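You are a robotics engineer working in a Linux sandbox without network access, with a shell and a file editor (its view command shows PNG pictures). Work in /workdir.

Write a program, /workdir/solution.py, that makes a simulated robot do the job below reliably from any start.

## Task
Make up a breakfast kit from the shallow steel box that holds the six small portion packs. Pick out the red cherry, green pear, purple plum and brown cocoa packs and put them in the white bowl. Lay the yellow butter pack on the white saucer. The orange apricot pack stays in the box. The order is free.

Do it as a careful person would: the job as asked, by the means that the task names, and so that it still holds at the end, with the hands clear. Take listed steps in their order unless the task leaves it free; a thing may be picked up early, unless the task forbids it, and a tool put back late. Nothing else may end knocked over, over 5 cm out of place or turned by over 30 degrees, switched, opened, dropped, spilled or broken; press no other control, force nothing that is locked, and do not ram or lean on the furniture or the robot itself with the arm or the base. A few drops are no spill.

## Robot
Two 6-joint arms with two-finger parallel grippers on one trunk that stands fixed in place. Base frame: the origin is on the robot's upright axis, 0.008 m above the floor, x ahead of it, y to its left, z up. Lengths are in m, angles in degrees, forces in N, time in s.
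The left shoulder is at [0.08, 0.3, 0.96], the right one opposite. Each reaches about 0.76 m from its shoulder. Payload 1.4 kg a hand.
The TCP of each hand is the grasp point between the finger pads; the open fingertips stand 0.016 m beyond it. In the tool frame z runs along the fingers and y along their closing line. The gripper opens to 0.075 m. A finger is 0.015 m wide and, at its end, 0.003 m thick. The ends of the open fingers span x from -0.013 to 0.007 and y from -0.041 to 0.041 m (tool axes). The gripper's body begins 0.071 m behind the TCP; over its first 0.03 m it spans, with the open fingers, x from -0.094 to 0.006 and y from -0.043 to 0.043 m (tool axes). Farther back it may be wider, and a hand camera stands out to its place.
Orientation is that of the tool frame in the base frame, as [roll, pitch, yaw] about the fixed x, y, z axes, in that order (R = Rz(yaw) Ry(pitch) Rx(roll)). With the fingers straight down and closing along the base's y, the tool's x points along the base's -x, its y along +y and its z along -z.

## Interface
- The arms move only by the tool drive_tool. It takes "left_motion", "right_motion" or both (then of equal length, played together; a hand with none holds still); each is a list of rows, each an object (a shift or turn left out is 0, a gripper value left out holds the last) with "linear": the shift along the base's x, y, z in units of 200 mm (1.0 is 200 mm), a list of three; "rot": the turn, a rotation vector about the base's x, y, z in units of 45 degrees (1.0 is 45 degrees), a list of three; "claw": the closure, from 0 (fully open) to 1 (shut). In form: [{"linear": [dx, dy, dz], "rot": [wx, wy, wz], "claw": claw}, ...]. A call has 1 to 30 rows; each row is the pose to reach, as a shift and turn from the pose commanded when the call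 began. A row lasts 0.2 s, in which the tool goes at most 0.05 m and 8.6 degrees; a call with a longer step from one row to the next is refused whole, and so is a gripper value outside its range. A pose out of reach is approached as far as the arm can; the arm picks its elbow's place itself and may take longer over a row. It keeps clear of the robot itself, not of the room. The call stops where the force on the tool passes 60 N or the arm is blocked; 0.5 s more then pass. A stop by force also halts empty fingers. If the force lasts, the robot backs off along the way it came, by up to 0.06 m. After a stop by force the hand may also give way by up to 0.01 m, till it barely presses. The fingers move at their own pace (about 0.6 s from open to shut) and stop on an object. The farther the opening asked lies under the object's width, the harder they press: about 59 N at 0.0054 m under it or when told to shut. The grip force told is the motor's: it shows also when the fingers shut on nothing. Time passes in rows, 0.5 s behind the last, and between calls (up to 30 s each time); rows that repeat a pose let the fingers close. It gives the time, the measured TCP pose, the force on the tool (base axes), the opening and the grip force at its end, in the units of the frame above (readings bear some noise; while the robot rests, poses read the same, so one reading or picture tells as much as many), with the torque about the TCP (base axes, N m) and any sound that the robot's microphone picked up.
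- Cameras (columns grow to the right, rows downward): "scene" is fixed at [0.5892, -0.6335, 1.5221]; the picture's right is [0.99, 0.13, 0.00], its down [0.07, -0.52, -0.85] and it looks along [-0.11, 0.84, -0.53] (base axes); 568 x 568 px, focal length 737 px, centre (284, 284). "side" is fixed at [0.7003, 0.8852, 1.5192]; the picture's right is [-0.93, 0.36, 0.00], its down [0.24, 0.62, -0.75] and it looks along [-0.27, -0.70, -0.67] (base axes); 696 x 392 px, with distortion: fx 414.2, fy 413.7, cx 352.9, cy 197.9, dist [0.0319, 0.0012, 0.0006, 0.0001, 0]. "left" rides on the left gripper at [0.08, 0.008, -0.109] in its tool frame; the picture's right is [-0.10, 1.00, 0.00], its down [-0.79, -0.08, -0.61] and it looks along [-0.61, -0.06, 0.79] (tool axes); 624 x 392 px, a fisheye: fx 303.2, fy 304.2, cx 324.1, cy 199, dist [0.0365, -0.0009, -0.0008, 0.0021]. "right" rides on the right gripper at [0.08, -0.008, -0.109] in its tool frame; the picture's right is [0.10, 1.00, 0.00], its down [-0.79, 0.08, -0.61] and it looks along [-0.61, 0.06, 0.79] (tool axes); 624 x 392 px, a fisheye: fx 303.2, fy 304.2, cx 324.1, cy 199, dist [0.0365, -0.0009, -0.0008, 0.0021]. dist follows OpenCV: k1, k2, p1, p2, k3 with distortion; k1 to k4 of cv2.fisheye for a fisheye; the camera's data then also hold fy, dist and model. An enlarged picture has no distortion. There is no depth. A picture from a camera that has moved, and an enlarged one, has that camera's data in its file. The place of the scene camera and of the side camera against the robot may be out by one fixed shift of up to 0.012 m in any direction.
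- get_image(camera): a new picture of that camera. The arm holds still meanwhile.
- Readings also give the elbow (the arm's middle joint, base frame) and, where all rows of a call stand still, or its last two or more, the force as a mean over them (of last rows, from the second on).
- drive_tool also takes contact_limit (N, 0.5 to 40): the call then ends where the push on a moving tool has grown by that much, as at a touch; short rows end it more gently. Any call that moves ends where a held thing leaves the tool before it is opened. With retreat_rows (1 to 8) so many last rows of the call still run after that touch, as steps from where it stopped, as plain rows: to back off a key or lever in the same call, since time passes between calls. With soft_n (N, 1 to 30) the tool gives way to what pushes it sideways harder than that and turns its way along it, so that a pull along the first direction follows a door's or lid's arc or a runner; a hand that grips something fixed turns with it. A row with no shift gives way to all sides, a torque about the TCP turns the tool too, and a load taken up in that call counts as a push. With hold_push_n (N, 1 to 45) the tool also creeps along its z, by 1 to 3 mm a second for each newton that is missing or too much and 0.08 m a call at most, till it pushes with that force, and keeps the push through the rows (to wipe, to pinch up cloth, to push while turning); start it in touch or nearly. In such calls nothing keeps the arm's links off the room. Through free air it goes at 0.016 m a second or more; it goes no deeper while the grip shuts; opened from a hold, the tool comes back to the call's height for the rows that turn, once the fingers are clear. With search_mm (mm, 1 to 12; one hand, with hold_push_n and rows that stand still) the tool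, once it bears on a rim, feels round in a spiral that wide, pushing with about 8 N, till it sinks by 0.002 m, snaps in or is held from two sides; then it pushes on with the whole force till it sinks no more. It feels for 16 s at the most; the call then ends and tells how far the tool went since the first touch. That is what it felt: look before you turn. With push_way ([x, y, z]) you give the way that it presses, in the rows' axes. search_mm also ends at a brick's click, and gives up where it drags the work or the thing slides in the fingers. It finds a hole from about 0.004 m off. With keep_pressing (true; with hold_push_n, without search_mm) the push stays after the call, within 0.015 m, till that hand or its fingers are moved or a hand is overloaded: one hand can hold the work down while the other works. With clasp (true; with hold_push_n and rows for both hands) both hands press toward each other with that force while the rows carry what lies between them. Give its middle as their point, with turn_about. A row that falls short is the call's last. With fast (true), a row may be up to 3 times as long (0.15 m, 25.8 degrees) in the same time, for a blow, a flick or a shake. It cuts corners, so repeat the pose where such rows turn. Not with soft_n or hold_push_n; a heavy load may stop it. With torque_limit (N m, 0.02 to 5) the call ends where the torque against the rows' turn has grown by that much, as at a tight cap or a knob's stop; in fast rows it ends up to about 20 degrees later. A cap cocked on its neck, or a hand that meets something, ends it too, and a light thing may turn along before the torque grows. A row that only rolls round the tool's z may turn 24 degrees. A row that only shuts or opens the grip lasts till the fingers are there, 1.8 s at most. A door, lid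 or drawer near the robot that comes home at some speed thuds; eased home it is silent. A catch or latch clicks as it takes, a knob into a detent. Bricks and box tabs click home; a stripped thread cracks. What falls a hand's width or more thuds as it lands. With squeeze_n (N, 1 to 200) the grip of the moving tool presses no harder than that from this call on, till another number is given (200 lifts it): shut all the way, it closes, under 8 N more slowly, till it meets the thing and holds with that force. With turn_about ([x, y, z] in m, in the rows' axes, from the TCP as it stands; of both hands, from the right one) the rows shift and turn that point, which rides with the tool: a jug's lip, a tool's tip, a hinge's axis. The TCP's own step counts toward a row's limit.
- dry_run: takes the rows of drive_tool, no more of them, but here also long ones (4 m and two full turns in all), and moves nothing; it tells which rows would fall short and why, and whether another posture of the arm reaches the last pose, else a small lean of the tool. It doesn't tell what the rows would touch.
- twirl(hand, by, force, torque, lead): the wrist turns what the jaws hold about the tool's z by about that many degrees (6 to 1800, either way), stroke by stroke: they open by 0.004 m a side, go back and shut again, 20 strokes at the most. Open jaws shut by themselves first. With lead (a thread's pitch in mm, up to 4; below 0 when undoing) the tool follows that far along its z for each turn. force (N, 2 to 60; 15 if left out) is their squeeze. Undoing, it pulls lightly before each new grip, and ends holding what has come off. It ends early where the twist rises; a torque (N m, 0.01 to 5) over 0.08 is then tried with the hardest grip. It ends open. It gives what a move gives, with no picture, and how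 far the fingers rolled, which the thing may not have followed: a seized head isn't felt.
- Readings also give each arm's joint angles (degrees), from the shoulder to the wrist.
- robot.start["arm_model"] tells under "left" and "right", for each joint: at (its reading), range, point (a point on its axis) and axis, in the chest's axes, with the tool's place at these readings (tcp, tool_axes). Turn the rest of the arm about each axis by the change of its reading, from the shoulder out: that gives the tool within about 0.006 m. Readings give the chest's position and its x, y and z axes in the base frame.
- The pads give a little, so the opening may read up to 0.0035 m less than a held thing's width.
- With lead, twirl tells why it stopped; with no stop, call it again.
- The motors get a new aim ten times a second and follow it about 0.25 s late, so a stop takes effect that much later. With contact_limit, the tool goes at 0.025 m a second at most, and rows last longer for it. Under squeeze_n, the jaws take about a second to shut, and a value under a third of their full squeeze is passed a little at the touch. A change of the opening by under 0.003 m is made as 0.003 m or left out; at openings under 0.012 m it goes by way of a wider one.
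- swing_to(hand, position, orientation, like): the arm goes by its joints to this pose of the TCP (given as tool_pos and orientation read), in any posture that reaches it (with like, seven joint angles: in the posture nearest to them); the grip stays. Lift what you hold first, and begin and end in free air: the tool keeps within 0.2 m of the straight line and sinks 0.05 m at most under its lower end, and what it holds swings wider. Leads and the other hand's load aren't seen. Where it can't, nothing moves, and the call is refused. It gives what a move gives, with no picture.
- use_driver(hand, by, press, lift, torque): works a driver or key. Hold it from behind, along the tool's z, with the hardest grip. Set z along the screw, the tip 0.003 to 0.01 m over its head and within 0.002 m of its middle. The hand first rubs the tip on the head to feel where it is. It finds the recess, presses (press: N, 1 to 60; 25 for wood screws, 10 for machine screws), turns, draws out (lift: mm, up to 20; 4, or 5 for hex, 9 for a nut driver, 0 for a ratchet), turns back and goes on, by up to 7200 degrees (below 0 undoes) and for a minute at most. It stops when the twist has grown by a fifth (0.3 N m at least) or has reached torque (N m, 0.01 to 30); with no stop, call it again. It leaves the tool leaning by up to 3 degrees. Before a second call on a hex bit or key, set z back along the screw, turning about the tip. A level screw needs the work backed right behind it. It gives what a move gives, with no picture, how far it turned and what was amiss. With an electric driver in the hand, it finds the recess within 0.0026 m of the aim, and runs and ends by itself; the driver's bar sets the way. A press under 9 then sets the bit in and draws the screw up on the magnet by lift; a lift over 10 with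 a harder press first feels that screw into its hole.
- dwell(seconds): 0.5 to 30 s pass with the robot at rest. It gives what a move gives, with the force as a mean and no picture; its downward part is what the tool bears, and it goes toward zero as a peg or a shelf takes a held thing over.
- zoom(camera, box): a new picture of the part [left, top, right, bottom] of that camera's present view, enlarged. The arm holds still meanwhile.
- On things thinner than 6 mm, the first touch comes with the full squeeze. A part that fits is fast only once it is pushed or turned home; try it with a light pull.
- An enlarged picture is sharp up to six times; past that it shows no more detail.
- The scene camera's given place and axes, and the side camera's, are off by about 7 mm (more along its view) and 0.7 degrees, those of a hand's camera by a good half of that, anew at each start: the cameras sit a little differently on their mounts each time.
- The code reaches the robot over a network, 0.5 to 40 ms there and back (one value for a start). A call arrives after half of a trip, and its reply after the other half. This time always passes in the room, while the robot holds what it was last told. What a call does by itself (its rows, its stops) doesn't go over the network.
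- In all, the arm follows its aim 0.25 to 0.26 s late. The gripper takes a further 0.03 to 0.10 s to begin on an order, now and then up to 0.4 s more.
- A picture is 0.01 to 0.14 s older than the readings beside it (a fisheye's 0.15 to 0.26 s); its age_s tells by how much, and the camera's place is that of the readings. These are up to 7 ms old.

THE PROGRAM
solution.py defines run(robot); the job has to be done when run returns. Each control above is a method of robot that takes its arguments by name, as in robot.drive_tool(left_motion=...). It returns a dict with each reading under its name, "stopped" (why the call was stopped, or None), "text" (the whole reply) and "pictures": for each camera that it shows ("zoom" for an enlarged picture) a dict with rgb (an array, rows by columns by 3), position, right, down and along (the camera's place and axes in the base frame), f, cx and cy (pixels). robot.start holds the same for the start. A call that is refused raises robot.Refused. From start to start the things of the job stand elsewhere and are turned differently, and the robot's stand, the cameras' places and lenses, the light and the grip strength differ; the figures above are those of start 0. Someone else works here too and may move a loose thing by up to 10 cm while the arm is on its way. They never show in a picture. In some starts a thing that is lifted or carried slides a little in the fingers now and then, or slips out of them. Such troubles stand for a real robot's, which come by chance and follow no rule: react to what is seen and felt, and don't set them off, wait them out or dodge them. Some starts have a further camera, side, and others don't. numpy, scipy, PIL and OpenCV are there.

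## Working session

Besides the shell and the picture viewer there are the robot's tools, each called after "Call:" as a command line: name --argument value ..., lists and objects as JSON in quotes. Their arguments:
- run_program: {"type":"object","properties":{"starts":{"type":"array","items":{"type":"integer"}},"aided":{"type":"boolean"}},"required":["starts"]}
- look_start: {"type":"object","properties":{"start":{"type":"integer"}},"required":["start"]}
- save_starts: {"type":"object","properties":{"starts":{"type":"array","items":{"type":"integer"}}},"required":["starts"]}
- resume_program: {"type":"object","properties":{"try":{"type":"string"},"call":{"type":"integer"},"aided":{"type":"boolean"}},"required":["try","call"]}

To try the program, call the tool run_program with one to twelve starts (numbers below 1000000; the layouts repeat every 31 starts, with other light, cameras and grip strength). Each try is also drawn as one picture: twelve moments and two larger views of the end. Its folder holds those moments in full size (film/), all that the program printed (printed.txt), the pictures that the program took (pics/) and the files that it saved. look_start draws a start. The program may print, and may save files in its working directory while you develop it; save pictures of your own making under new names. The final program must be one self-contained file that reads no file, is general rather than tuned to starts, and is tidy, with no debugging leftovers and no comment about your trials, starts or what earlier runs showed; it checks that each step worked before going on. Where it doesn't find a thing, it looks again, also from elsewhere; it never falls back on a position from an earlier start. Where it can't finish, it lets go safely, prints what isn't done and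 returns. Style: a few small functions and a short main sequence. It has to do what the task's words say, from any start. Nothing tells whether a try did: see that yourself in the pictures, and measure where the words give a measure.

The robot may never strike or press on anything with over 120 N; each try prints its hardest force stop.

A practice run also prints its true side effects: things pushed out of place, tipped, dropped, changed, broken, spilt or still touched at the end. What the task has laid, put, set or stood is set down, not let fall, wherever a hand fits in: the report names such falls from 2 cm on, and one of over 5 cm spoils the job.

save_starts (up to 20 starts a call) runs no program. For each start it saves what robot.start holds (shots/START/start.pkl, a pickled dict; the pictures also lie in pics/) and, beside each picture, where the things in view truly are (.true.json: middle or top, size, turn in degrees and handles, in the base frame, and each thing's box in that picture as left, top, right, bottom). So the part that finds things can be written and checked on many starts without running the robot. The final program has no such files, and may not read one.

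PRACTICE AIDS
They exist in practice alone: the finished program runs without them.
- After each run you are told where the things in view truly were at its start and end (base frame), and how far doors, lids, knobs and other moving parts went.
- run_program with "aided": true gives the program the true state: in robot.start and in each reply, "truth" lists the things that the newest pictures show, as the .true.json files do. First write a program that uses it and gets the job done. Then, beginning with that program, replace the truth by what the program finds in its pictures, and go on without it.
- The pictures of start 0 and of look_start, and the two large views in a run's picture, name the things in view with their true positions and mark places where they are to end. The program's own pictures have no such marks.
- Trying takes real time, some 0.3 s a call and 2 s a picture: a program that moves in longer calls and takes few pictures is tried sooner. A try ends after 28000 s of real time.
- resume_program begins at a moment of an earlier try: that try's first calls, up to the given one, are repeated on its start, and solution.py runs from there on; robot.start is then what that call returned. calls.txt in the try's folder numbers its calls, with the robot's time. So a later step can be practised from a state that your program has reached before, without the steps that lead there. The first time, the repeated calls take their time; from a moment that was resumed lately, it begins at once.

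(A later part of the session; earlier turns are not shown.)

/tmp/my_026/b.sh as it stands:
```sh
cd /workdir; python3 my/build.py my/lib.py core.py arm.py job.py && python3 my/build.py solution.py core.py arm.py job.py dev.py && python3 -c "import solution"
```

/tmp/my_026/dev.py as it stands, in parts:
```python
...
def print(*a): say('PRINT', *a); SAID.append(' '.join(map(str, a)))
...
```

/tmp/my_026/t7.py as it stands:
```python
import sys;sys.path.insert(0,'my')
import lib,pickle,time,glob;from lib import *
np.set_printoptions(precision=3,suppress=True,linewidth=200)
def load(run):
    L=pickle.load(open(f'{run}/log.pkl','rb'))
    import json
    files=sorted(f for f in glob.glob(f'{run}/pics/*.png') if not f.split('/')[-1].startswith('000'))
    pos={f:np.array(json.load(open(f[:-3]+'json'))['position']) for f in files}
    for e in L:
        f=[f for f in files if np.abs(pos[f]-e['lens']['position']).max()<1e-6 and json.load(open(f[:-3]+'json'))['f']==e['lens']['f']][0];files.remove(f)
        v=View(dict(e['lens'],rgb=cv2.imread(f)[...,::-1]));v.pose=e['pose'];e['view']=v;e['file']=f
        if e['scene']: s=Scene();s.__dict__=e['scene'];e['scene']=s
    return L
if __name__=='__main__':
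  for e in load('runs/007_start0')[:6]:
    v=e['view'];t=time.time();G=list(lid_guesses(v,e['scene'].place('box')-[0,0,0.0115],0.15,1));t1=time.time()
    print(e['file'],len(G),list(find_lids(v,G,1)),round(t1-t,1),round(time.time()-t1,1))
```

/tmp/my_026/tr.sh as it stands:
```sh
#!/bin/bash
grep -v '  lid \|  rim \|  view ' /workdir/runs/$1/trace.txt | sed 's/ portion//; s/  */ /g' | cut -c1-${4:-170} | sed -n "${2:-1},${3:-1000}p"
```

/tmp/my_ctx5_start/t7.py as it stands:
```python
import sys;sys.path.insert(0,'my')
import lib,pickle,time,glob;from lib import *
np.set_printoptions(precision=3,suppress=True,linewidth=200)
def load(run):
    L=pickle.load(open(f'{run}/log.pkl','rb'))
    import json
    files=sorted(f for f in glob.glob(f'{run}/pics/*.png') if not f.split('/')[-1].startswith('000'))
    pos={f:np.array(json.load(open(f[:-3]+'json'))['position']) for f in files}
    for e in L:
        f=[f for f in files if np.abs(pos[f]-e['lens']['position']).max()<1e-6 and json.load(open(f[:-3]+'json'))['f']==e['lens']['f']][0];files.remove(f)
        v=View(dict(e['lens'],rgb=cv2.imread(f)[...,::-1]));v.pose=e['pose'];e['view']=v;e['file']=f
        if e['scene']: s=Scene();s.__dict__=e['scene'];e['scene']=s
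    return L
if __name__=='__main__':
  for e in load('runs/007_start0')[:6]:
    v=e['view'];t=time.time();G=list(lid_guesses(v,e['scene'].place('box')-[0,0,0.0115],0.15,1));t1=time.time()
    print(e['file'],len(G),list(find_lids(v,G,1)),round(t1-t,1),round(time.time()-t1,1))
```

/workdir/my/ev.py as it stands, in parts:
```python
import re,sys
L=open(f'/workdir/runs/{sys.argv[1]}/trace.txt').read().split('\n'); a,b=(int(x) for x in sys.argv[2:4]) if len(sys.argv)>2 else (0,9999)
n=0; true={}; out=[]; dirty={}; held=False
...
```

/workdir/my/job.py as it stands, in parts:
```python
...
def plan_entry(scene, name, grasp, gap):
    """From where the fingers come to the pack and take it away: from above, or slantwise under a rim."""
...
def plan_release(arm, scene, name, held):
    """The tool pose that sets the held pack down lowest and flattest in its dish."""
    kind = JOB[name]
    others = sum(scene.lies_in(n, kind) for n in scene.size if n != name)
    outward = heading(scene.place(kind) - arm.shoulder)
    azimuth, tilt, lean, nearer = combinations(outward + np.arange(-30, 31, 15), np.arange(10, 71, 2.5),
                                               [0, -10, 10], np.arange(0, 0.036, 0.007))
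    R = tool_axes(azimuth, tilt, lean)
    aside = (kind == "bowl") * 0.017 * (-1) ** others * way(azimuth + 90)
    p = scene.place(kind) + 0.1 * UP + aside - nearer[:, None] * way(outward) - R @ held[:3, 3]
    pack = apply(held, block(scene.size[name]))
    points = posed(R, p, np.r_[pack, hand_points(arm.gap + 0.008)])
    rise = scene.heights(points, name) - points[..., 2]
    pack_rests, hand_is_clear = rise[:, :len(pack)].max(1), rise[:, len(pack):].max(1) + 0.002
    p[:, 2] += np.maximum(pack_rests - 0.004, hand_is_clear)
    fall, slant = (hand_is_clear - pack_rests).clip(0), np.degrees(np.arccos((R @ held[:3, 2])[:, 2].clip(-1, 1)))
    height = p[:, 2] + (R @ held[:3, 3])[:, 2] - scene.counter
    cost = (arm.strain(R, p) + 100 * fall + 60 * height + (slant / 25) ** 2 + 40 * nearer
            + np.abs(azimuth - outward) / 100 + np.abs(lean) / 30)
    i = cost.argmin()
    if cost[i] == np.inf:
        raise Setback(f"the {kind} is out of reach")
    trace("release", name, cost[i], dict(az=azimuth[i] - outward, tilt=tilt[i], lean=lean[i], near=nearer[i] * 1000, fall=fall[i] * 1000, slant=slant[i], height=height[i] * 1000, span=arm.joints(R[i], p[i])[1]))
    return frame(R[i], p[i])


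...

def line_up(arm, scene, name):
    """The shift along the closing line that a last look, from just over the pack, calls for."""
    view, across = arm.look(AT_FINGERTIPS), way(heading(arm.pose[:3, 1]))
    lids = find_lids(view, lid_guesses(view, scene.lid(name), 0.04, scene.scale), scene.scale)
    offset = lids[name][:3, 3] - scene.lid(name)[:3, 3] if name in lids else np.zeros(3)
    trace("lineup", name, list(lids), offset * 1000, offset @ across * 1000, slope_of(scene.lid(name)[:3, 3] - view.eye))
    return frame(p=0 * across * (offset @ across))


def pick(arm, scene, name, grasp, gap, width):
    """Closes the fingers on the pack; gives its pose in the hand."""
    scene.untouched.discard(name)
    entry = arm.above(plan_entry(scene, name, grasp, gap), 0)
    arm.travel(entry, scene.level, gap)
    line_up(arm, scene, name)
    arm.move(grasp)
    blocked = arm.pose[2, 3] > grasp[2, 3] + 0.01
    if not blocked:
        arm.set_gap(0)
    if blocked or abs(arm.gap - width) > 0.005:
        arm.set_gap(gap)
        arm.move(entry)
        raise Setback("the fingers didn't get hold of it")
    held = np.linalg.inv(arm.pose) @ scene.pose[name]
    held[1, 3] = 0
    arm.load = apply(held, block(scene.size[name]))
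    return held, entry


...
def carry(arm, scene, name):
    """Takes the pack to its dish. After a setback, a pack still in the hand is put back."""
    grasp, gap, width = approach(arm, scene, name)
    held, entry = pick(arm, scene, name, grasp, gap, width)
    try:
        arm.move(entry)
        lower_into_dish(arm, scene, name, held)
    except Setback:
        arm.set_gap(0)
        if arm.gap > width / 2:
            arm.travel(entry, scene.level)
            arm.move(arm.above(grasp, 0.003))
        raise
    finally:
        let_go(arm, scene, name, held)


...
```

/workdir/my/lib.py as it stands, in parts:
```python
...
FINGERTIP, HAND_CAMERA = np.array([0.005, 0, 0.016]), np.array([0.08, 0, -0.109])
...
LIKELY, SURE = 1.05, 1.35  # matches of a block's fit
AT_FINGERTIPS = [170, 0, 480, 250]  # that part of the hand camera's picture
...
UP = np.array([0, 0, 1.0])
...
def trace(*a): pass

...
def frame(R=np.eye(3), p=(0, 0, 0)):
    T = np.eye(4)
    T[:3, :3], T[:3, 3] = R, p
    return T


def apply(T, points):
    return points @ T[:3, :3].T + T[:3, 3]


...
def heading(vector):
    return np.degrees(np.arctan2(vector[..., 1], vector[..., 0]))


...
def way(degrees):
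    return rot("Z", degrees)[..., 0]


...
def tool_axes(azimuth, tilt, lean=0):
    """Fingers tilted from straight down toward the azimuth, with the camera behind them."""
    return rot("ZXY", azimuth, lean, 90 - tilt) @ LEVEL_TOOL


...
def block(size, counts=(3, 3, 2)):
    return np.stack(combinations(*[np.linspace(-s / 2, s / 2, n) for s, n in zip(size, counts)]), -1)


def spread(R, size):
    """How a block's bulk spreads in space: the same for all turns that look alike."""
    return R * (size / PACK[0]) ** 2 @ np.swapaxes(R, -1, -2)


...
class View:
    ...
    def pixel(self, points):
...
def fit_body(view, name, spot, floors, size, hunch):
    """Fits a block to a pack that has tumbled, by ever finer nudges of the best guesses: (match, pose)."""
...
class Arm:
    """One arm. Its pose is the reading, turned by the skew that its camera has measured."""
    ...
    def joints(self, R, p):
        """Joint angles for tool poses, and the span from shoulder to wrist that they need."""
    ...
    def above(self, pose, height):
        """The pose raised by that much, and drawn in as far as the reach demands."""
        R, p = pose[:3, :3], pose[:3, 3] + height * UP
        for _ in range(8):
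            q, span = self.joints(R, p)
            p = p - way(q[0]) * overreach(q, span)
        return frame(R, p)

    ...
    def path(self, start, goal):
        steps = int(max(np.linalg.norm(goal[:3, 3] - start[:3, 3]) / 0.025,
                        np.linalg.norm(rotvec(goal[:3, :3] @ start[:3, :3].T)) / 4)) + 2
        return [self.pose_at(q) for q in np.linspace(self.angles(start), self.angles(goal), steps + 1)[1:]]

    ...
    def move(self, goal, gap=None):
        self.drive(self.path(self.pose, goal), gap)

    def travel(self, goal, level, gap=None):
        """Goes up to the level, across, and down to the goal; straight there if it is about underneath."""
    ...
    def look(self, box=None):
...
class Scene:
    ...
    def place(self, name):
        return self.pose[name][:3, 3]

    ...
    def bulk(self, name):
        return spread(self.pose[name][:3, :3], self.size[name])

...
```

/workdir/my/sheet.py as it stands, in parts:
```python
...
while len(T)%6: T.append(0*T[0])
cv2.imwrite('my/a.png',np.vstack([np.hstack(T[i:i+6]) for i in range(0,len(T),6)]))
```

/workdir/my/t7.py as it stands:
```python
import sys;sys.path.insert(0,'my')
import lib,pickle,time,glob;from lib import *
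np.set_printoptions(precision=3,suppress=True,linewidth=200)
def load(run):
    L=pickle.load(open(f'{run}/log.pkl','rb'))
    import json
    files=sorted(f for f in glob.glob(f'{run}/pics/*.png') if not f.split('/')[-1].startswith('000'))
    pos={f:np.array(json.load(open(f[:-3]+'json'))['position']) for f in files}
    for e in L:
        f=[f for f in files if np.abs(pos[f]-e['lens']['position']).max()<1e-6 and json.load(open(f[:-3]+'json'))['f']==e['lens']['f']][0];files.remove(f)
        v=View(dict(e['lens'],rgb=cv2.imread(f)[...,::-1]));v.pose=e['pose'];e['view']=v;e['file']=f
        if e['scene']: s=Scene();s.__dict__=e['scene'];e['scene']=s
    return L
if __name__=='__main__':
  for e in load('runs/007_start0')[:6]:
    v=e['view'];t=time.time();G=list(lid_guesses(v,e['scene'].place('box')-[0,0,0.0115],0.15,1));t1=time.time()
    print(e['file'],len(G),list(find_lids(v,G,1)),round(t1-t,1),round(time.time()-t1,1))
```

Call:
run_program --starts '[110,51,26]' --aided true

```text
start 110: the program ran to its end; ended at 293 s after 182 calls; force stops 0; side effects: none; picture: runs/028_start110/film.png
truly, at the start (base frame, m): cherry portion middle [0.592, 0.314, 0.88], turned 179.0 degrees; cereal bowl middle [0.566, 0.479, 0.898], turned -62.0 degrees; pear portion middle [0.591, 0.234, 0.88], turned 179.0 degrees; plum portion middle [0.589, 0.154, 0.88], turned 179.0 degrees; cocoa portion middle [0.666, 0.233, 0.88], turned 179.0 degrees; butter portion middle [0.668, 0.323, 0.88], turned 179.0 degrees; saucer middle [0.56, -0.004, 0.878], turned 1.0 degrees; probe thermometer middle [0.567, -0.323, 0.879], turned -91.0 degrees; fruit pan middle [0.631, 0.233, 0.883], turned -91.0 degrees; apricot portion middle [0.664, 0.143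, 0.88], turned 179.0 degrees; salad counter top drawer middle [0.676, -0.328, 0.686], slid to 0.0 (shut 0.0, open 0.46); ice maker switch middle [0.717, -0.188, 0.949], turned to -0.0 degrees (shut 0.0, open 44.0); blending pot middle [0.642, -0.597, 0.924], turned 179.0 degrees; plate warmer door middle [0.502, 0.239, 0.506], turned to 0.0 degrees (shut 0.0, open 100.0); egg middle [0.6, 0.662, 0.891], turned -177.0 degrees; egg middle [0.661, 0.65, 0.892], turned 178.0 degrees
truly, at the end (base frame, m): cherry portion middle [0.561, 0.495, 0.89], turned -156.0 degrees; cereal bowl middle [0.566, 0.479, 0.898], turned -62.0 degrees; pear portion middle [0.572, 0.462, 0.89], turned -160.0 degrees; plum portion middle [0.557, 0.497, 0.904], turned -161.0 degrees; cocoa portion middle [0.563, 0.46, 0.904], turned -162.0 degrees; butter portion middle [0.556, -0.006, 0.885], turned 147.0 degrees; saucer middle [0.56, -0.004, 0.878], turned 1.0 degrees; probe thermometer middle [0.567, -0.323, 0.879], turned -91.0 degrees; fruit pan middle [0.633, 0.234, 0.883], turned -92.0 degrees; apricot portion middle [0.665, 0.143, 0.88], turned 178.0 degrees; salad counter top drawer middle [0.676, -0.328, 0.686], slid to 0.0 (shut 0.0, open 0.46); ice maker switch middle [0.717, -0.188, 0.949], turned to -0.0 degrees (shut 0.0, open 44.0); blending pot middle [0.642, -0.597, 0.924], turned 179.0 degrees; egg middle [0.6, 0.662, 0.891], turned -177.0 degrees; egg middle [0.661, 0.65, 0.892], turned 178.0 degrees
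truly, parts that move: salad counter top drawer slides from 0 (shut) to 460 (open) mm: 0 at the start, 0 to 0 on the way, 0 at the end; ice maker switch turns from 0 (shut) to 44 (open) degrees: -0 at the start, -0 to -0 on the way, -0 at the end; plate warmer door turns from 0 (shut) to 100 (open) degrees: 0 at the start, 0 to 0 on the way, 0 at the end; plate warmer dial turns from 0 (shut) to 180 (open) degrees: 0 at the start, 0 to 0 on the way, 0 at the end
INJ corner plum; plum: the fingers can't get at it; INJ corner butter; butter: the fingers didn't get hold of it 5 ['done']

start 51: the program ran to its end; ended at 400 s after 233 calls; force stops 0; side effects: none; picture: runs/028_start51/film.png
truly, at the start (base frame, m): cherry portion middle [0.593, 0.227, 0.881], turned 175.0 degrees; cereal bowl middle [0.679, 0.384, 0.899], turned 171.0 degrees; pear portion middle [0.586, 0.148, 0.881], turned 175.0 degrees; plum portion middle [0.578, 0.068, 0.881], turned 175.0 degrees; cocoa portion middle [0.66, 0.141, 0.881], turned 175.0 degrees; butter portion middle [0.668, 0.23, 0.881], turned 175.0 degrees; saucer middle [0.611, -0.093, 0.879], turned 67.0 degrees; probe thermometer middle [0.523, -0.406, 0.881], turned -95.0 degrees; probe thermometer switch middle [0.487, -0.511, 0.878], turned to -0.0 degrees (shut 0.0, open 44.0); fruit pan middle [0.625, 0.144, 0.885], turned -95.0 degrees; salad counter top drawer middle [0.558, -0.412, 0.687], slid to 0.0729 (shut 0.0, open 0.46); ice maker switch middle [0.682, -0.283, 0.95], turned to -0.0 degrees (shut 0.0, open 44.0); side plate middle [0.56, -0.313, 0.638], turned -86.0 degrees; side plate middle [0.539, -0.51, 0.638], turned -91.0 degrees; apricot portion middle [0.652, 0.051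, 0.881], turned 175.0 degrees; egg middle [0.625, 0.574, 0.893], turned 179.0 degrees
truly, at the end (base frame, m): cherry portion middle [0.69, 0.385, 0.891], turned -175.0 degrees; cereal bowl middle [0.682, 0.377, 0.899], turned 171.0 degrees; pear portion middle [0.683, 0.355, 0.899], turned -174.0 degrees; plum portion middle [0.673, 0.398, 0.905], turned -174.0 degrees; cocoa portion middle [0.675, 0.347, 0.912], turned 171.0 degrees; butter portion middle [0.611, -0.103, 0.886], turned 143.0 degrees; saucer middle [0.611, -0.093, 0.879], turned 67.0 degrees; probe thermometer middle [0.523, -0.406, 0.881], turned -95.0 degrees; probe thermometer switch middle [0.487, -0.511, 0.878], turned to -0.0 degrees (shut 0.0, open 44.0); salad counter top drawer middle [0.558, -0.412, 0.687], slid to 0.0729 (shut 0.0, open 0.46); ice maker switch middle [0.682, -0.283, 0.95], turned to -0.0 degrees (shut 0.0, open 44.0); side plate middle [0.56, -0.313, 0.638], turned -86.0 degrees; fruit pan middle [0.634, 0.141, 0.885], turned -98.0 degrees; side plate middle [0.539, -0.51, 0.638], turned -91.0 degrees; egg middle [0.625, 0.574, 0.893], turned 179.0 degrees; apricot portion middle [0.657, 0.048, 0.881], turned 172.0 degrees
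truly, parts that move: probe thermometer switch turns from 0 (shut) to 44 (open) degrees: -0 at the start, -0 to -0 on the way, -0 at the end; salad counter top drawer slides from 0 (shut) to 460 (open) mm: 72.9 at the start, 72.9 to 72.9 on the way, 72.9 at the end; ice maker switch turns from 0 (shut) to 44 (open) degrees: -0 at the start, -0 to -0 on the way, -0 at the end; plate warmer door turns from 0 (shut) to 100 (open) degrees: 0 at the start, 0 to 0 on the way, 0 at the end; plate warmer dial turns from 0 (shut) to 180 (open) degrees: 0 at the start, 0 to 0 on the way, 0 at the end
pear: the fingers didn't get hold of it; pear: stopped in row 4 (left hand): the held thing left the ; INJ corner plum; plum: the fingers can't get at it; INJ corner butter; butter: the fingers didn't get hold of it; butter: stopped in row 4 (left hand): the held thing left th 8 ['done']

start 26: the program ran to its end; ended at 244 s after 141 calls; force stops 0; side effects: cherry portion was let fall 4 cm into its place; picture: runs/028_start26/film.png
truly, at the start (base frame, m): cherry portion middle [0.636, 0.389, 0.877], turned 174.0 degrees; cereal bowl middle [0.782, 0.544, 0.894], turned 178.0 degrees; pear portion middle [0.628, 0.309, 0.877], turned 174.0 degrees; plum portion middle [0.619, 0.23, 0.877], turned 174.0 degrees; cocoa portion middle [0.702, 0.302, 0.877], turned 174.0 degrees; butter portion middle [0.712, 0.391, 0.877], turned 174.0 degrees; saucer middle [0.672, 0.08, 0.875], turned -4.0 degrees; probe thermometer middle [0.558, -0.244, 0.876], turned -96.0 degrees; blending pot middle [0.61, -0.523, 0.92], turned 174.0 degrees; salad counter top drawer middle [0.666, -0.258, 0.683], slid to 0.0 (shut 0.0, open 0.46); ice maker switch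 middle [0.719, -0.122, 0.945], turned to -0.0 degrees (shut 0.0, open 44.0)
truly, at the end (base frame, m): cherry portion middle [0.781, 0.54, 0.887], turned -160.0 degrees; cereal bowl middle [0.767, 0.54, 0.894], turned 179.0 degrees; pear portion middle [0.756, 0.522, 0.898], turned -146.0 degrees; plum portion middle [0.755, 0.561, 0.895], turned -151.0 degrees; cocoa portion middle [0.747, 0.522, 0.91], turned -164.0 degrees; butter portion middle [0.674, 0.075, 0.882], turned 161.0 degrees; saucer middle [0.672, 0.08, 0.875], turned -4.0 degrees; probe thermometer switch middle [0.521, -0.348, 0.874], turned to -0.0 degrees (shut 0.0, open 44.0); probe thermometer middle [0.558, -0.244, 0.876], turned -96.0 degrees; blending pot middle [0.61, -0.523, 0.92], turned 174.0 degrees; salad counter top drawer middle [0.666, -0.258, 0.683], slid to 0.0 (shut 0.0, open 0.46); ice maker switch middle [0.719, -0.122, 0.945], turned to -0.0 degrees (shut 0.0, open 44.0)
truly, parts that move: salad counter top drawer slides from 0 (shut) to 460 (open) mm: 0 at the start, 0 to 0 on the way, 0 at the end; ice maker switch turns from 0 (shut) to 44 (open) degrees: -0 at the start, -0 to -0 on the way, -0 at the end; plate warmer door turns from 0 (shut) to 100 (open) degrees: 0 at the start, 0 to 0 on the way, 0 at the end; egg boiler switch turns from 0 (shut) to 44 (open) degrees: -0 at the start, -0 to -0 on the way, -0 at the end; plate warmer dial turns from 0 (shut) to 180 (open) degrees: 0 at the start, 0 to 0 on the way, 0 at the end; probe thermometer switch turns from 0 (shut) to 44 (open) degrees: -0 at the start, -0 to -0 on the way, -0 at the end; ice maker lid turns from 0 (shut) to 100 (open) degrees: -0 at the start, -0 to -0 on the way, -0 at the end
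INJ corner plum; INJ corner butter 3 ['done']
```

```bash
cd /workdir && for s in 110 51 26; do echo == $s; python3 my/ev.py 028_start$s | cut -c1-130; done
```

```text
== 110
13 G cherry e[4 2 3] box[5 3 4] 1.8 az0.1 w32.2 tilt20 askew0.3
17 lineup cherry ['cherry'] [-0.0 -1.3 0.8] -1.3 48.9
   T cherry 561 495 890 y-156 t0
36 G pear e[ 4 -1 3] box[4 1 4] 1.8 az0.2 w32.2 tilt20 askew0.0
40 lineup pear ['pear'] [-1.9 -0.8 -0.3] -0.8 49.2
   T pear 572 462 890 y-160 t0
57 touch plum 0 25 0
57 INJ corner plum
   T plum 588 133 880 y179 t0
67 plum: the fingers can't get at it
73 touch plum 0 25 0
   T plum 601 147 880 y179 t0
81 G plum e[ 0 -2 2] box[-2 -1 2] 2.0 az0.2 w32.2 tilt25 l11 r8 askew0.0
85 lineup plum ['plum'] [-3.2 3.2 -0.8 ] 3.2 53.3
   T plum 556 496 904 y-161 t0
104 G cocoa e[3 0 7] box[3 0 7] 2.4 az-0.4 w32.2 tilt35 askew0.1
108 lineup cocoa ['cocoa'] [-0.8 4.2 -2.0] 4.2 62.4
   T cocoa 563 460 904 y-162 t0
124 touch butter 0 37.5 0
124 INJ corner butter
   T butter 677 323 880 y179 t0
136 G butter e[-8 3 17] box[5 1 6] BODY 3.3 az-0.8 w32.2 tilt37.5 sh0.6 l5 r11 askew0.2
138 G butter e[8 0 7] box[5 1 6] 2.9 az-1.3 w32.2 tilt40 l3 r11 askew0.2
140 entry .015 180 3 12
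141 lineup butter ['butter'] [-5.6 6.2 -2.7] 6.0 58.4
   T butter 682 326 880 y178 t0
145 butter: MISS
152 touch butter 0 42.5 0
   T butter 661 304 880 y177 t0
160 G butter e[7 5 7] box[2 2 5] 2.3 az-1.1 w32.2 tilt35 askew0.8
164 lineup butter ['butter'] [-4.1 1.3 -2.5] 1.3 64.6
   T butter 556 -6 886 y147 t3
182 done
== 51
11 G cherry e[ 4 -5 6] box[ 7 -5 5] 2.4 az-4.1 w34.4 tilt35 askew4.0e-05
15 lineup cherry [] [0. 0. 0.] 0 67.2
   T cherry 683 391 891 y-170 t0
34 G pear e[ 6 -12 5] box[ 7 -11 5] 2.4 az-4.6 w34.4 tilt32.5 askew0.2
   T pear 591 216 881 y175 t0
38 lineup pear [] [0. 0. 0.] 0 63.7
43 pear: MISS
50 G pear e[ 4 -5 6] box[ 7 -5 5] 2.4 az-4.1 w34.4 tilt35 askew0.0
54 lineup pear [] [0. 0. 0.] 0 65.3
   T pear 590 215 881 y175 t0
61 pear: stopped in row 4 (left hand): the he
68 G pear e[ 4 -4 4] box[ 6 -4 4] 2.4 az-3.7 w34.4 tilt35 askew0.0
71 entry 0 0 3 3
72 lineup pear [] [0. 0. 0.] 0 66.2
   T pear 681 361 901 y-172 t39 | cherry 689 388 891 y-169 t0
90 touch plum 0 30 0
90 INJ corner plum
   T plum 578 45 881 y175 t0
100 plum: the fingers can't get at it
106 touch plum 0 30 0
   T plum 599 70 881 y176 t0
114 G plum e[ 3 -16 8] box[ 5 -16 6] 2.5 az-3.7 w34.4 tilt35 askew0.2
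118 lineup plum ['plum'] [-3.7 6.5 -1.7] 6.3 66.1
   T plum 674 398 907 y-171 t10 | cherry 691 384 891 y-173 t0 | bowl 682 377 899 y171 t0 | pear 683 354 899 y-173 t34
137 G cocoa e[ 8 -15 9] box[ 7 -15 9] 2.5 az-4.8 w34.4 tilt40 askew0.2
141 lineup cocoa [] [0. 0. 0.] 0 70.6
   T cocoa 675 347 912 y171 t33
157 touch butter 0 37.5 0
157 INJ corner butter
   T butter 679 238 881 y175 t0
171 G butter e[ 7 -2 6] box[ 7 -12 6] 3.8 az-3.9 w34.4 lean-10 tilt42.5 askew9.6
174 entry 0 0 8 8
175 lineup butter [] [0. 0. 0.] 0 71.2
179 butter: MISS
186 touch butter 0 42.5 0
   T butter 657 204 881 y173 t0 | box 633 141 885 y-97 t0
194 G butter e[ 13 -11 9] box[ 0 -9 8] 2.6 az-6.5 w34.4 tilt42.5 askew0.4
197 lineup butter [] [0. 0. 0.] 0 74.1
   T butter 653 200 881 y173 t0
204 butter: stopped in row 4 (left hand): the 
211 G butter e[ 10 -10 7] box[ 8 -10 8] 2.8 hit0.6 az-6.2 w34.4 tilt42.5 askew0.3
215 lineup butter [] [0. 0. 0.] 0 73.4
   T butter 611 -103 886 y143 t0
233 done
== 26
11 G cherry e[2 1 1] box[2 1 1] 2.6 az-5.8 w32 tilt42.5 askew0.0
15 lineup cherry [] [0. 0. 0.] 0 72.4
   T cherry 772 546 887 y-175 t0 | bowl 776 547 894 y176 t0
34 G pear e[ 0 0 -3] box[ 0 1 -2] 2.6 az-5.9 w32 tilt42.5 askew0.1
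38 lineup pear [] [0. 0. 0.] 0 71.5
   T pear 759 529 902 y-144 t0 | bowl 774 544 894 y176 t0
56 touch plum 0 30 0
56 INJ corner plum
   T plum 653 261 877 y174 t0
66 G plum e[1 0 2] box[0 2 1] 2.6 az-5.4 w32 tilt42.5 askew0.3
69 lineup plum ['plum'] [ 1.4 -0.4 -0.9] -0.2 71.6
   T plum 755 566 898 y-153 t40 | bowl 769 544 894 y175 t0
88 G cocoa e[2 1 1] box[2 1 2] 2.7 az-6.3 w32 tilt45 askew0.0
92 lineup cocoa [] [0. 0. 0.] 0 73.9
   T cocoa 747 522 910 y-164 t31 | cherry 781 540 887 y-160 t0 | bowl 767 540 894 y179 t0 | pear 756 522 898 y-146 t31 | plum 755 
109 touch butter 0 50 0
109 INJ corner butter
119 G butter e[3 3 0] box[3 1 1] 3.9 hit1.8 az-6.4 w32 tilt47.5 l3 r11 askew0.1
123 lineup butter [] [0. 0. 0.] 0 76.5
   T butter 674 75 883 y161 t2
141 done
```

```bash
cd /workdir && cat > my/t58.py <<'E'
import sys,re;sys.path.insert(0,'my')
from t7 import *
tiles=[]; W=240
for d in sorted(glob.glob('runs/'+sys.argv[1]+'_*')):
    L={e['n']:e for e in load(d)}; n=0
    for l in open(d+'/trace.txt'):
        m=re.match(r'\s*#(\d+)',l)
        if m: n=int(m[1])
        if l.strip().startswith('lineup'):
            name=l.split()[1]; e=L[n+1]; s=e['scene']; v=e['view']; across=way(heading(e['tool'][:3,1])); t=time.time()
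            foot=s.place(name)[2]-s.size[name][2]/2
            m,T=fit_body(v,name,s.place(name),np.array([foot]),s.pack,s.hunch[name][:3,:3]); o=(T[:3,3]-s.place(name))*1000
            print(d[5:],n+1,name,'lid',l.split()[-2],'body %.1f'%(o@across),'m %.2f'%m,o.round(0),'dbulk %.2f'%np.linalg.norm(spread(T[:3,:3],s.pack)-s.bulk(name)),'t %.1f'%(time.time()-t))
            c=s.place(name); px=v.pixel(c+0.008*UP); k=W/2/(v.lens['f']*0.05/np.linalg.norm(v.eye-c)); im=cv2.warpAffine(v.rgb,np.array([[k,0,W/2-px[0]*k],[0,k,W/3-px[1]*k]]),(W,W*2//3)).astype('u1')
            P=block(s.pack,(2,2,2)); q=((v.pixel(apply(T,P))-px)*k+[W/2,W/3]).round().astype(int)
            for a in q: cv2.circle(im,tuple(a),2,(0,255,255),-1)
            im=cv2.rotate(im,cv2.ROTATE_180); cv2.putText(im,f"{d[14:]}#{n+1} {m:.2f}",(2,14),0,0.5,(255,255,0),1); tiles.append(im)
while len(tiles)%5: tiles.append(0*tiles[0])
cv2.imwrite('my/a.png',np.vstack([np.hstack(tiles[i:i+5]) for i in range(0,len(tiles),5)])[...,::-1])
E
python3 my/t58.py 028
```

```text
028_start110 18 cherry lid -1.33 body -0.6 m 1.28 [ 1. -1.  1.] dbulk 0.04 t 1.3
028_start110 41 pear lid -0.882 body -0.3 m 1.37 [-4. -0.  3.] dbulk 0.04 t 1.2
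028_start110 86 plum lid 3.28 body 3.7 m 1.54 [-5.  4.  1.] dbulk 0.02 t 1.2
028_start110 109 cocoa lid 4.2 body 4.2 m 1.37 [-4.  4.  0.] dbulk 0.01 t 1.2
028_start110 142 butter lid 6.08 body 5.4 m 1.35 [-11.   6.   2.] dbulk 0.05 t 1.3
028_start110 165 butter lid 1.32 body 1.5 m 1.42 [-8.  2.  0.] dbulk 0.03 t 1.3
028_start26 16 cherry lid 0 body 8.2 m 0.81 [31.  5.  1.] dbulk 0.07 t 1.2
028_start26 39 pear lid 0 body 2.3 m 0.86 [81. -6.  0.] dbulk 0.08 t 1.1
028_start26 70 plum lid -0.285 body 0.4 m 1.20 [-2.  1.  1.] dbulk 0.02 t 1.2
028_start26 93 cocoa lid 0 body 2.5 m 1.27 [-0.  3.  1.] dbulk 0.02 t 1.2
028_start26 124 butter lid 0 body 2.1 m 1.21 [-10.   3.  -8.] dbulk 0.04 t 1.2
028_start51 16 cherry lid 0 body -18.9 m 0.81 [ 35. -22.   2.] dbulk 0.13 t 1.1
028_start51 39 pear lid 0 body 2.7 m 0.73 [44. -1. -4.] dbulk 0.02 t 1.2
028_start51 55 pear lid 0 body 22.6 m 0.80 [21. 21.  2.] dbulk 0.05 t 1.2
028_start51 73 pear lid 0 body 19.5 m 0.82 [78. 15.  1.] dbulk 0.06 t 1.2
028_start51 119 plum lid 6.32 body 6.4 m 1.28 [-7.  7. -0.] dbulk 0.01 t 1.1
028_start51 142 cocoa lid 0 body 5.8 m 1.36 [-5.  6.  1.] dbulk 0.01 t 1.2
028_start51 176 butter lid 0 body 2.0 m 1.32 [-12.   3.  -1.] dbulk 0.05 t 1.2
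028_start51 198 butter lid 0 body 3.6 m 1.18 [ -9.   5. -10.] dbulk 0.19 t 1.1
028_start51 216 butter lid 0 body 5.5 m 1.18 [-4.  6. -9.] dbulk 0.33 t 1.2
```

View /workdir/my/a.png

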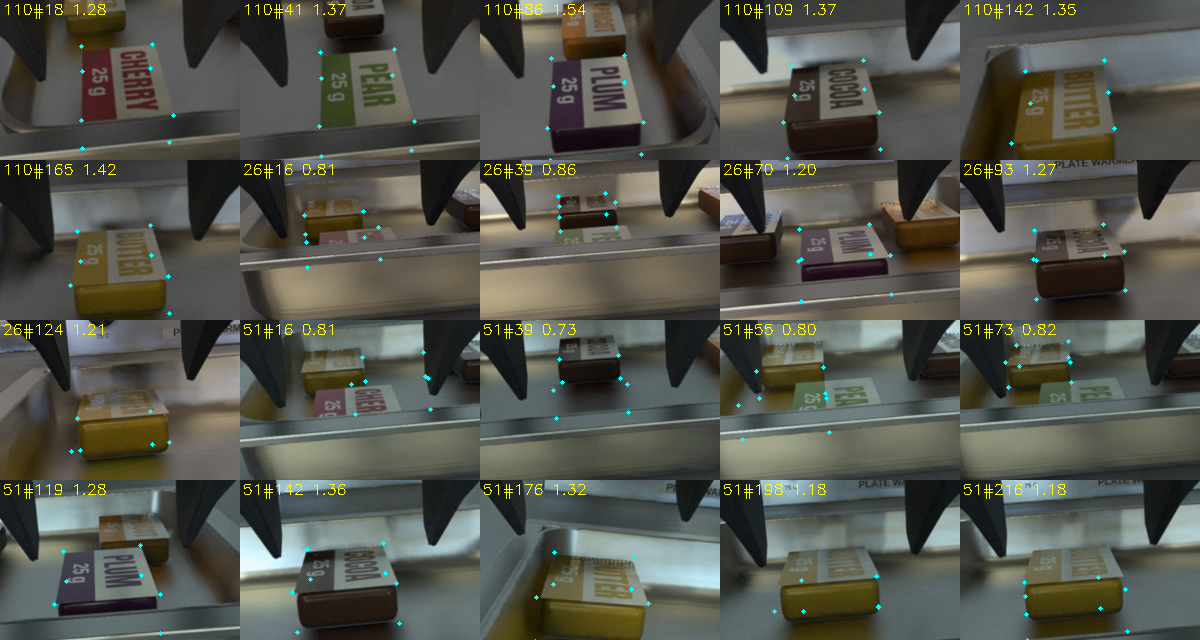

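```bash
cd /workdir && python3 - <<'E'
import sys; sys.path.insert(0,'my'); from sub import sub
s=open('my/job.py').read()
old=s[s.index('def line_up('):s.index('    arm.move(grasp)\n    blocked')]
sub('my/job.py',[(old,'''def line_up(arm, scene, name, grasp, gap):
    """Brings the fingers just over the pack, and sideways as a look from there calls for: (entry, grasp)."""
    entry = arm.above(plan_entry(scene, name, grasp, gap), 0)
    place, across = scene.place(name), way(heading(grasp[:3, 1]))
    floor = place[2:] - scene.size[name][2] / 2
    for _ in range(3):
        arm.travel(entry, scene.level, gap)
        match, pose = fit_body(arm.look(AT_FINGERTIPS), name, place, floor, scene.pack, scene.hunch[name][:3, :3])
        miss = (pose[:3, 3] - place) @ across
        trace("lineup", name, match, miss * 1000, 0)
        if match < LIKELY or not 0.002 < abs(miss) < 0.012:
            break
        shift = frame(p=miss * across)
        place, entry, grasp = apply(shift, place), shift @ entry, shift @ grasp
    return entry, grasp


def pick(arm, scene, name, entry, grasp, gap, width):
    """Closes the fingers on the pack; gives its pose in the hand."""
    scene.untouched.discard(name)
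'''),
('''    return held, entry
''','''    return held
'''),
('''    held, entry = pick(arm, scene, name, grasp, gap, width)
''','''    entry, grasp = line_up(arm, scene, name, grasp, gap)
    held = pick(arm, scene, name, entry, grasp, gap, width)
''')])
E
sh my/b.sh; sh my/tr.sh 028_start26 | awk '/release cherry/{f=1} f' | head -18 | cut -c1-130
cat > my/t59.py <<'E'
import sys,re;sys.path.insert(0,'my')
from t7 import *
import inspect
src=inspect.getsource(lib.plan_release).replace('    i = cost.argmin()','    return locals()\n    i = cost.argmin()'); exec(src)
for d,n in (('028_start26',21),('025_start24',21),('025_start12',20)):
    L=[e for e in load('runs/'+d) if e['gap']<0.037]; e=L[0]; s=e['scene']
    RAW=pickle.load(open(f'runs/{d}/raw.pkl','rb'))
    class Rb: start=RAW[0][2]
    arm=Arm(Rb,'left'); arm.reading=[r for r in RAW if r[0]<e['n']][-1][2]; arm.skew=e['tool'][:3,:3]@arm.pose[:3,:3].T
    for tilt,back in ((42.5,0),(42.5,0.12),(42.5,0.24),(50,0)):
        R=tool_axes(heading(s.pose['cherry'][:3,0])+180*(s.pose['cherry'][0,0]<0),tilt); az=heading(R[:,2])
        G=frame(R,s.place('cherry')-(back*0.044+0.005)*way(az)-R@FINGERTIP-UP*0.0068); held=np.linalg.inv(G)@s.pose['cherry']
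        v=plan_release(arm,s,'cherry',held); c=v['cost']
        for lab,cc in (('now',c),('low',c+200*(v['height']-0.045).clip(0))):
            i=cc.argmin(); print(d,tilt,back,lab,*[f"{k} {v[k][i]*m:.0f}" for k,m in (('height',1e3),('fall',1e3),('tilt',1),('lean',1),('nearer',1e3))],'az %.0f'%(v['azimuth'][i]-v['outward']),'span %.3f'%arm.joints(v['R'][i],v['p'][i])[1])
E
python3 my/t59.py
```

```text
 release cherry 6.24 az=0 tilt=70 lean=0 near=35 fall=0 slant=27.1 height=61.1 span=0.495
 TRUE cherry [0.634, 0.389, 0.949] 174 1 was [0.634, 0.389, 0.893]
#20 to [0.624 0.394 0.963] tilt 42 err [-0.6 -0.1 -1.4] Fz -3.9 gap 0.032 
 TRUE cherry [0.741, 0.547, 1.0] -160 26 was [0.634, 0.389, 0.949]
#21 to [0.728 0.547 1.008] tilt 70 err [-0.1 0.8 -1.5] Fz -1 gap 0.032 
 outline bowl 0.8 [-5.813 2.647 1.514]
 #22 dish bow [-6 6 1] [-5.813 2.647 1.514] 77.2
 release cherry 6.01 az=0 tilt=67.5 lean=0 near=28 fall=0.491 slant=24.6 height=55.9 span=0.503
 TRUE cherry [0.745, 0.551, 0.936] -160 23 was [0.741, 0.547, 1.0]
#23 to [0.732 0.553 0.947] tilt 67.5 err [-1.1 0.1 -3.5] Fz 0.2 gap 0.032 
 TRUE cherry [0.747, 0.553, 0.923] -160 24 was [0.745, 0.551, 0.936]
 TRUE cereal bowl [0.779, 0.545, 0.894] 178 0 was [0.782, 0.544, 0.894]
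#24 to [0.732 0.553 0.927] tilt 67.5 err [ 1.6 -0.9 4.2] Fz 0.4 gap 0.032 
 TRUE cherry [0.772, 0.546, 0.887] -175 0 was [0.747, 0.553, 0.923]
 TRUE cereal bowl [0.776, 0.547, 0.894] 176 0 was [0.779, 0.545, 0.894]
#25 to [0.733 0.553 0.927] tilt 67.7 err [0.9 0.1 3.4] Fz -0.3 gap 0.0411 
#26 to [0.734 0.553 0.961] tilt 68.1 err [ 1. -0.8 0.7] Fz -0.5 gap 0.0411 
#27 to [0.721 0.547 1.011] tilt 68.6 err [1.8 0.4 0.2] Fz -0.2 gap 0.0411 
028_start26 42.5 0 now height 60 fall 0 tilt 68 lean 0 nearer 35 az 0 span 0.499
028_start26 42.5 0 low height 58 fall 2 tilt 68 lean 0 nearer 28 az 0 span 0.506
028_start26 42.5 0.12 now height 64 fall 1 tilt 68 lean 0 nearer 35 az 0 span 0.495
028_start26 42.5 0.12 low height 58 fall 9 tilt 68 lean 0 nearer 21 az 0 span 0.508
028_start26 42.5 0.24 now height 67 fall 4 tilt 65 lean 0 nearer 35 az 0 span 0.499
028_start26 42.5 0.24 low height 61 fall 12 tilt 65 lean 0 nearer 21 az 0 span 0.511
028_start26 50 0 now height 59 fall 0 tilt 68 lean 0 nearer 35 az 0 span 0.498
028_start26 50 0 low height 57 fall 2 tilt 68 lean 0 nearer 28 az 0 span 0.505
025_start24 42.5 0 now height 50 fall 2 tilt 60 lean 0 nearer 21 az 0 span 0.493
025_start24 42.5 0 low height 44 fall 8 tilt 60 lean 0 nearer 7 az 0 span 0.506
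025_start24 42.5 0.12 now height 52 fall 4 tilt 58 lean 0 nearer 21 az 0 span 0.498
025_start24 42.5 0.12 low height 43 fall 3 tilt 55 lean 10 nearer 14 az 0 span 0.510
025_start24 42.5 0.24 now height 55 fall 2 tilt 55 lean 10 nearer 28 az 0 span 0.495
025_start24 42.5 0.24 low height 43 fall 13 tilt 58 lean 10 nearer 0 az 0 span 0.510
025_start24 50 0 now height 50 fall 3 tilt 60 lean 0 nearer 21 az 0 span 0.493
025_start24 50 0 low height 44 fall 10 tilt 60 lean 0 nearer 7 az 0 span 0.505
025_start12 42.5 0 now height 44 fall 1 tilt 55 lean 0 nearer 14 az 0 span 0.499
025_start12 42.5 0 low height 44 fall 1 tilt 55 lean 0 nearer 14 az 0 span 0.499
025_start12 42.5 0.12 now height 43 fall 2 tilt 55 lean 10 nearer 14 az 0 span 0.493
025_start12 42.5 0.12 low height 43 fall 2 tilt 55 lean 10 nearer 14 az 0 span 0.493
025_start12 42.5 0.24 now height 40 fall 10 tilt 55 lean 10 nearer 0 az 0 span 0.501
025_start12 42.5 0.24 low height 40 fall 10 tilt 55 lean 10 nearer 0 az 0 span 0.501
025_start12 50 0 now height 43 fall 7 tilt 58 lean 0 nearer 7 az 0 span 0.496
025_start12 50 0 low height 43 fall 7 tilt 58 lean 0 nearer 7 az 0 span 0.496
```

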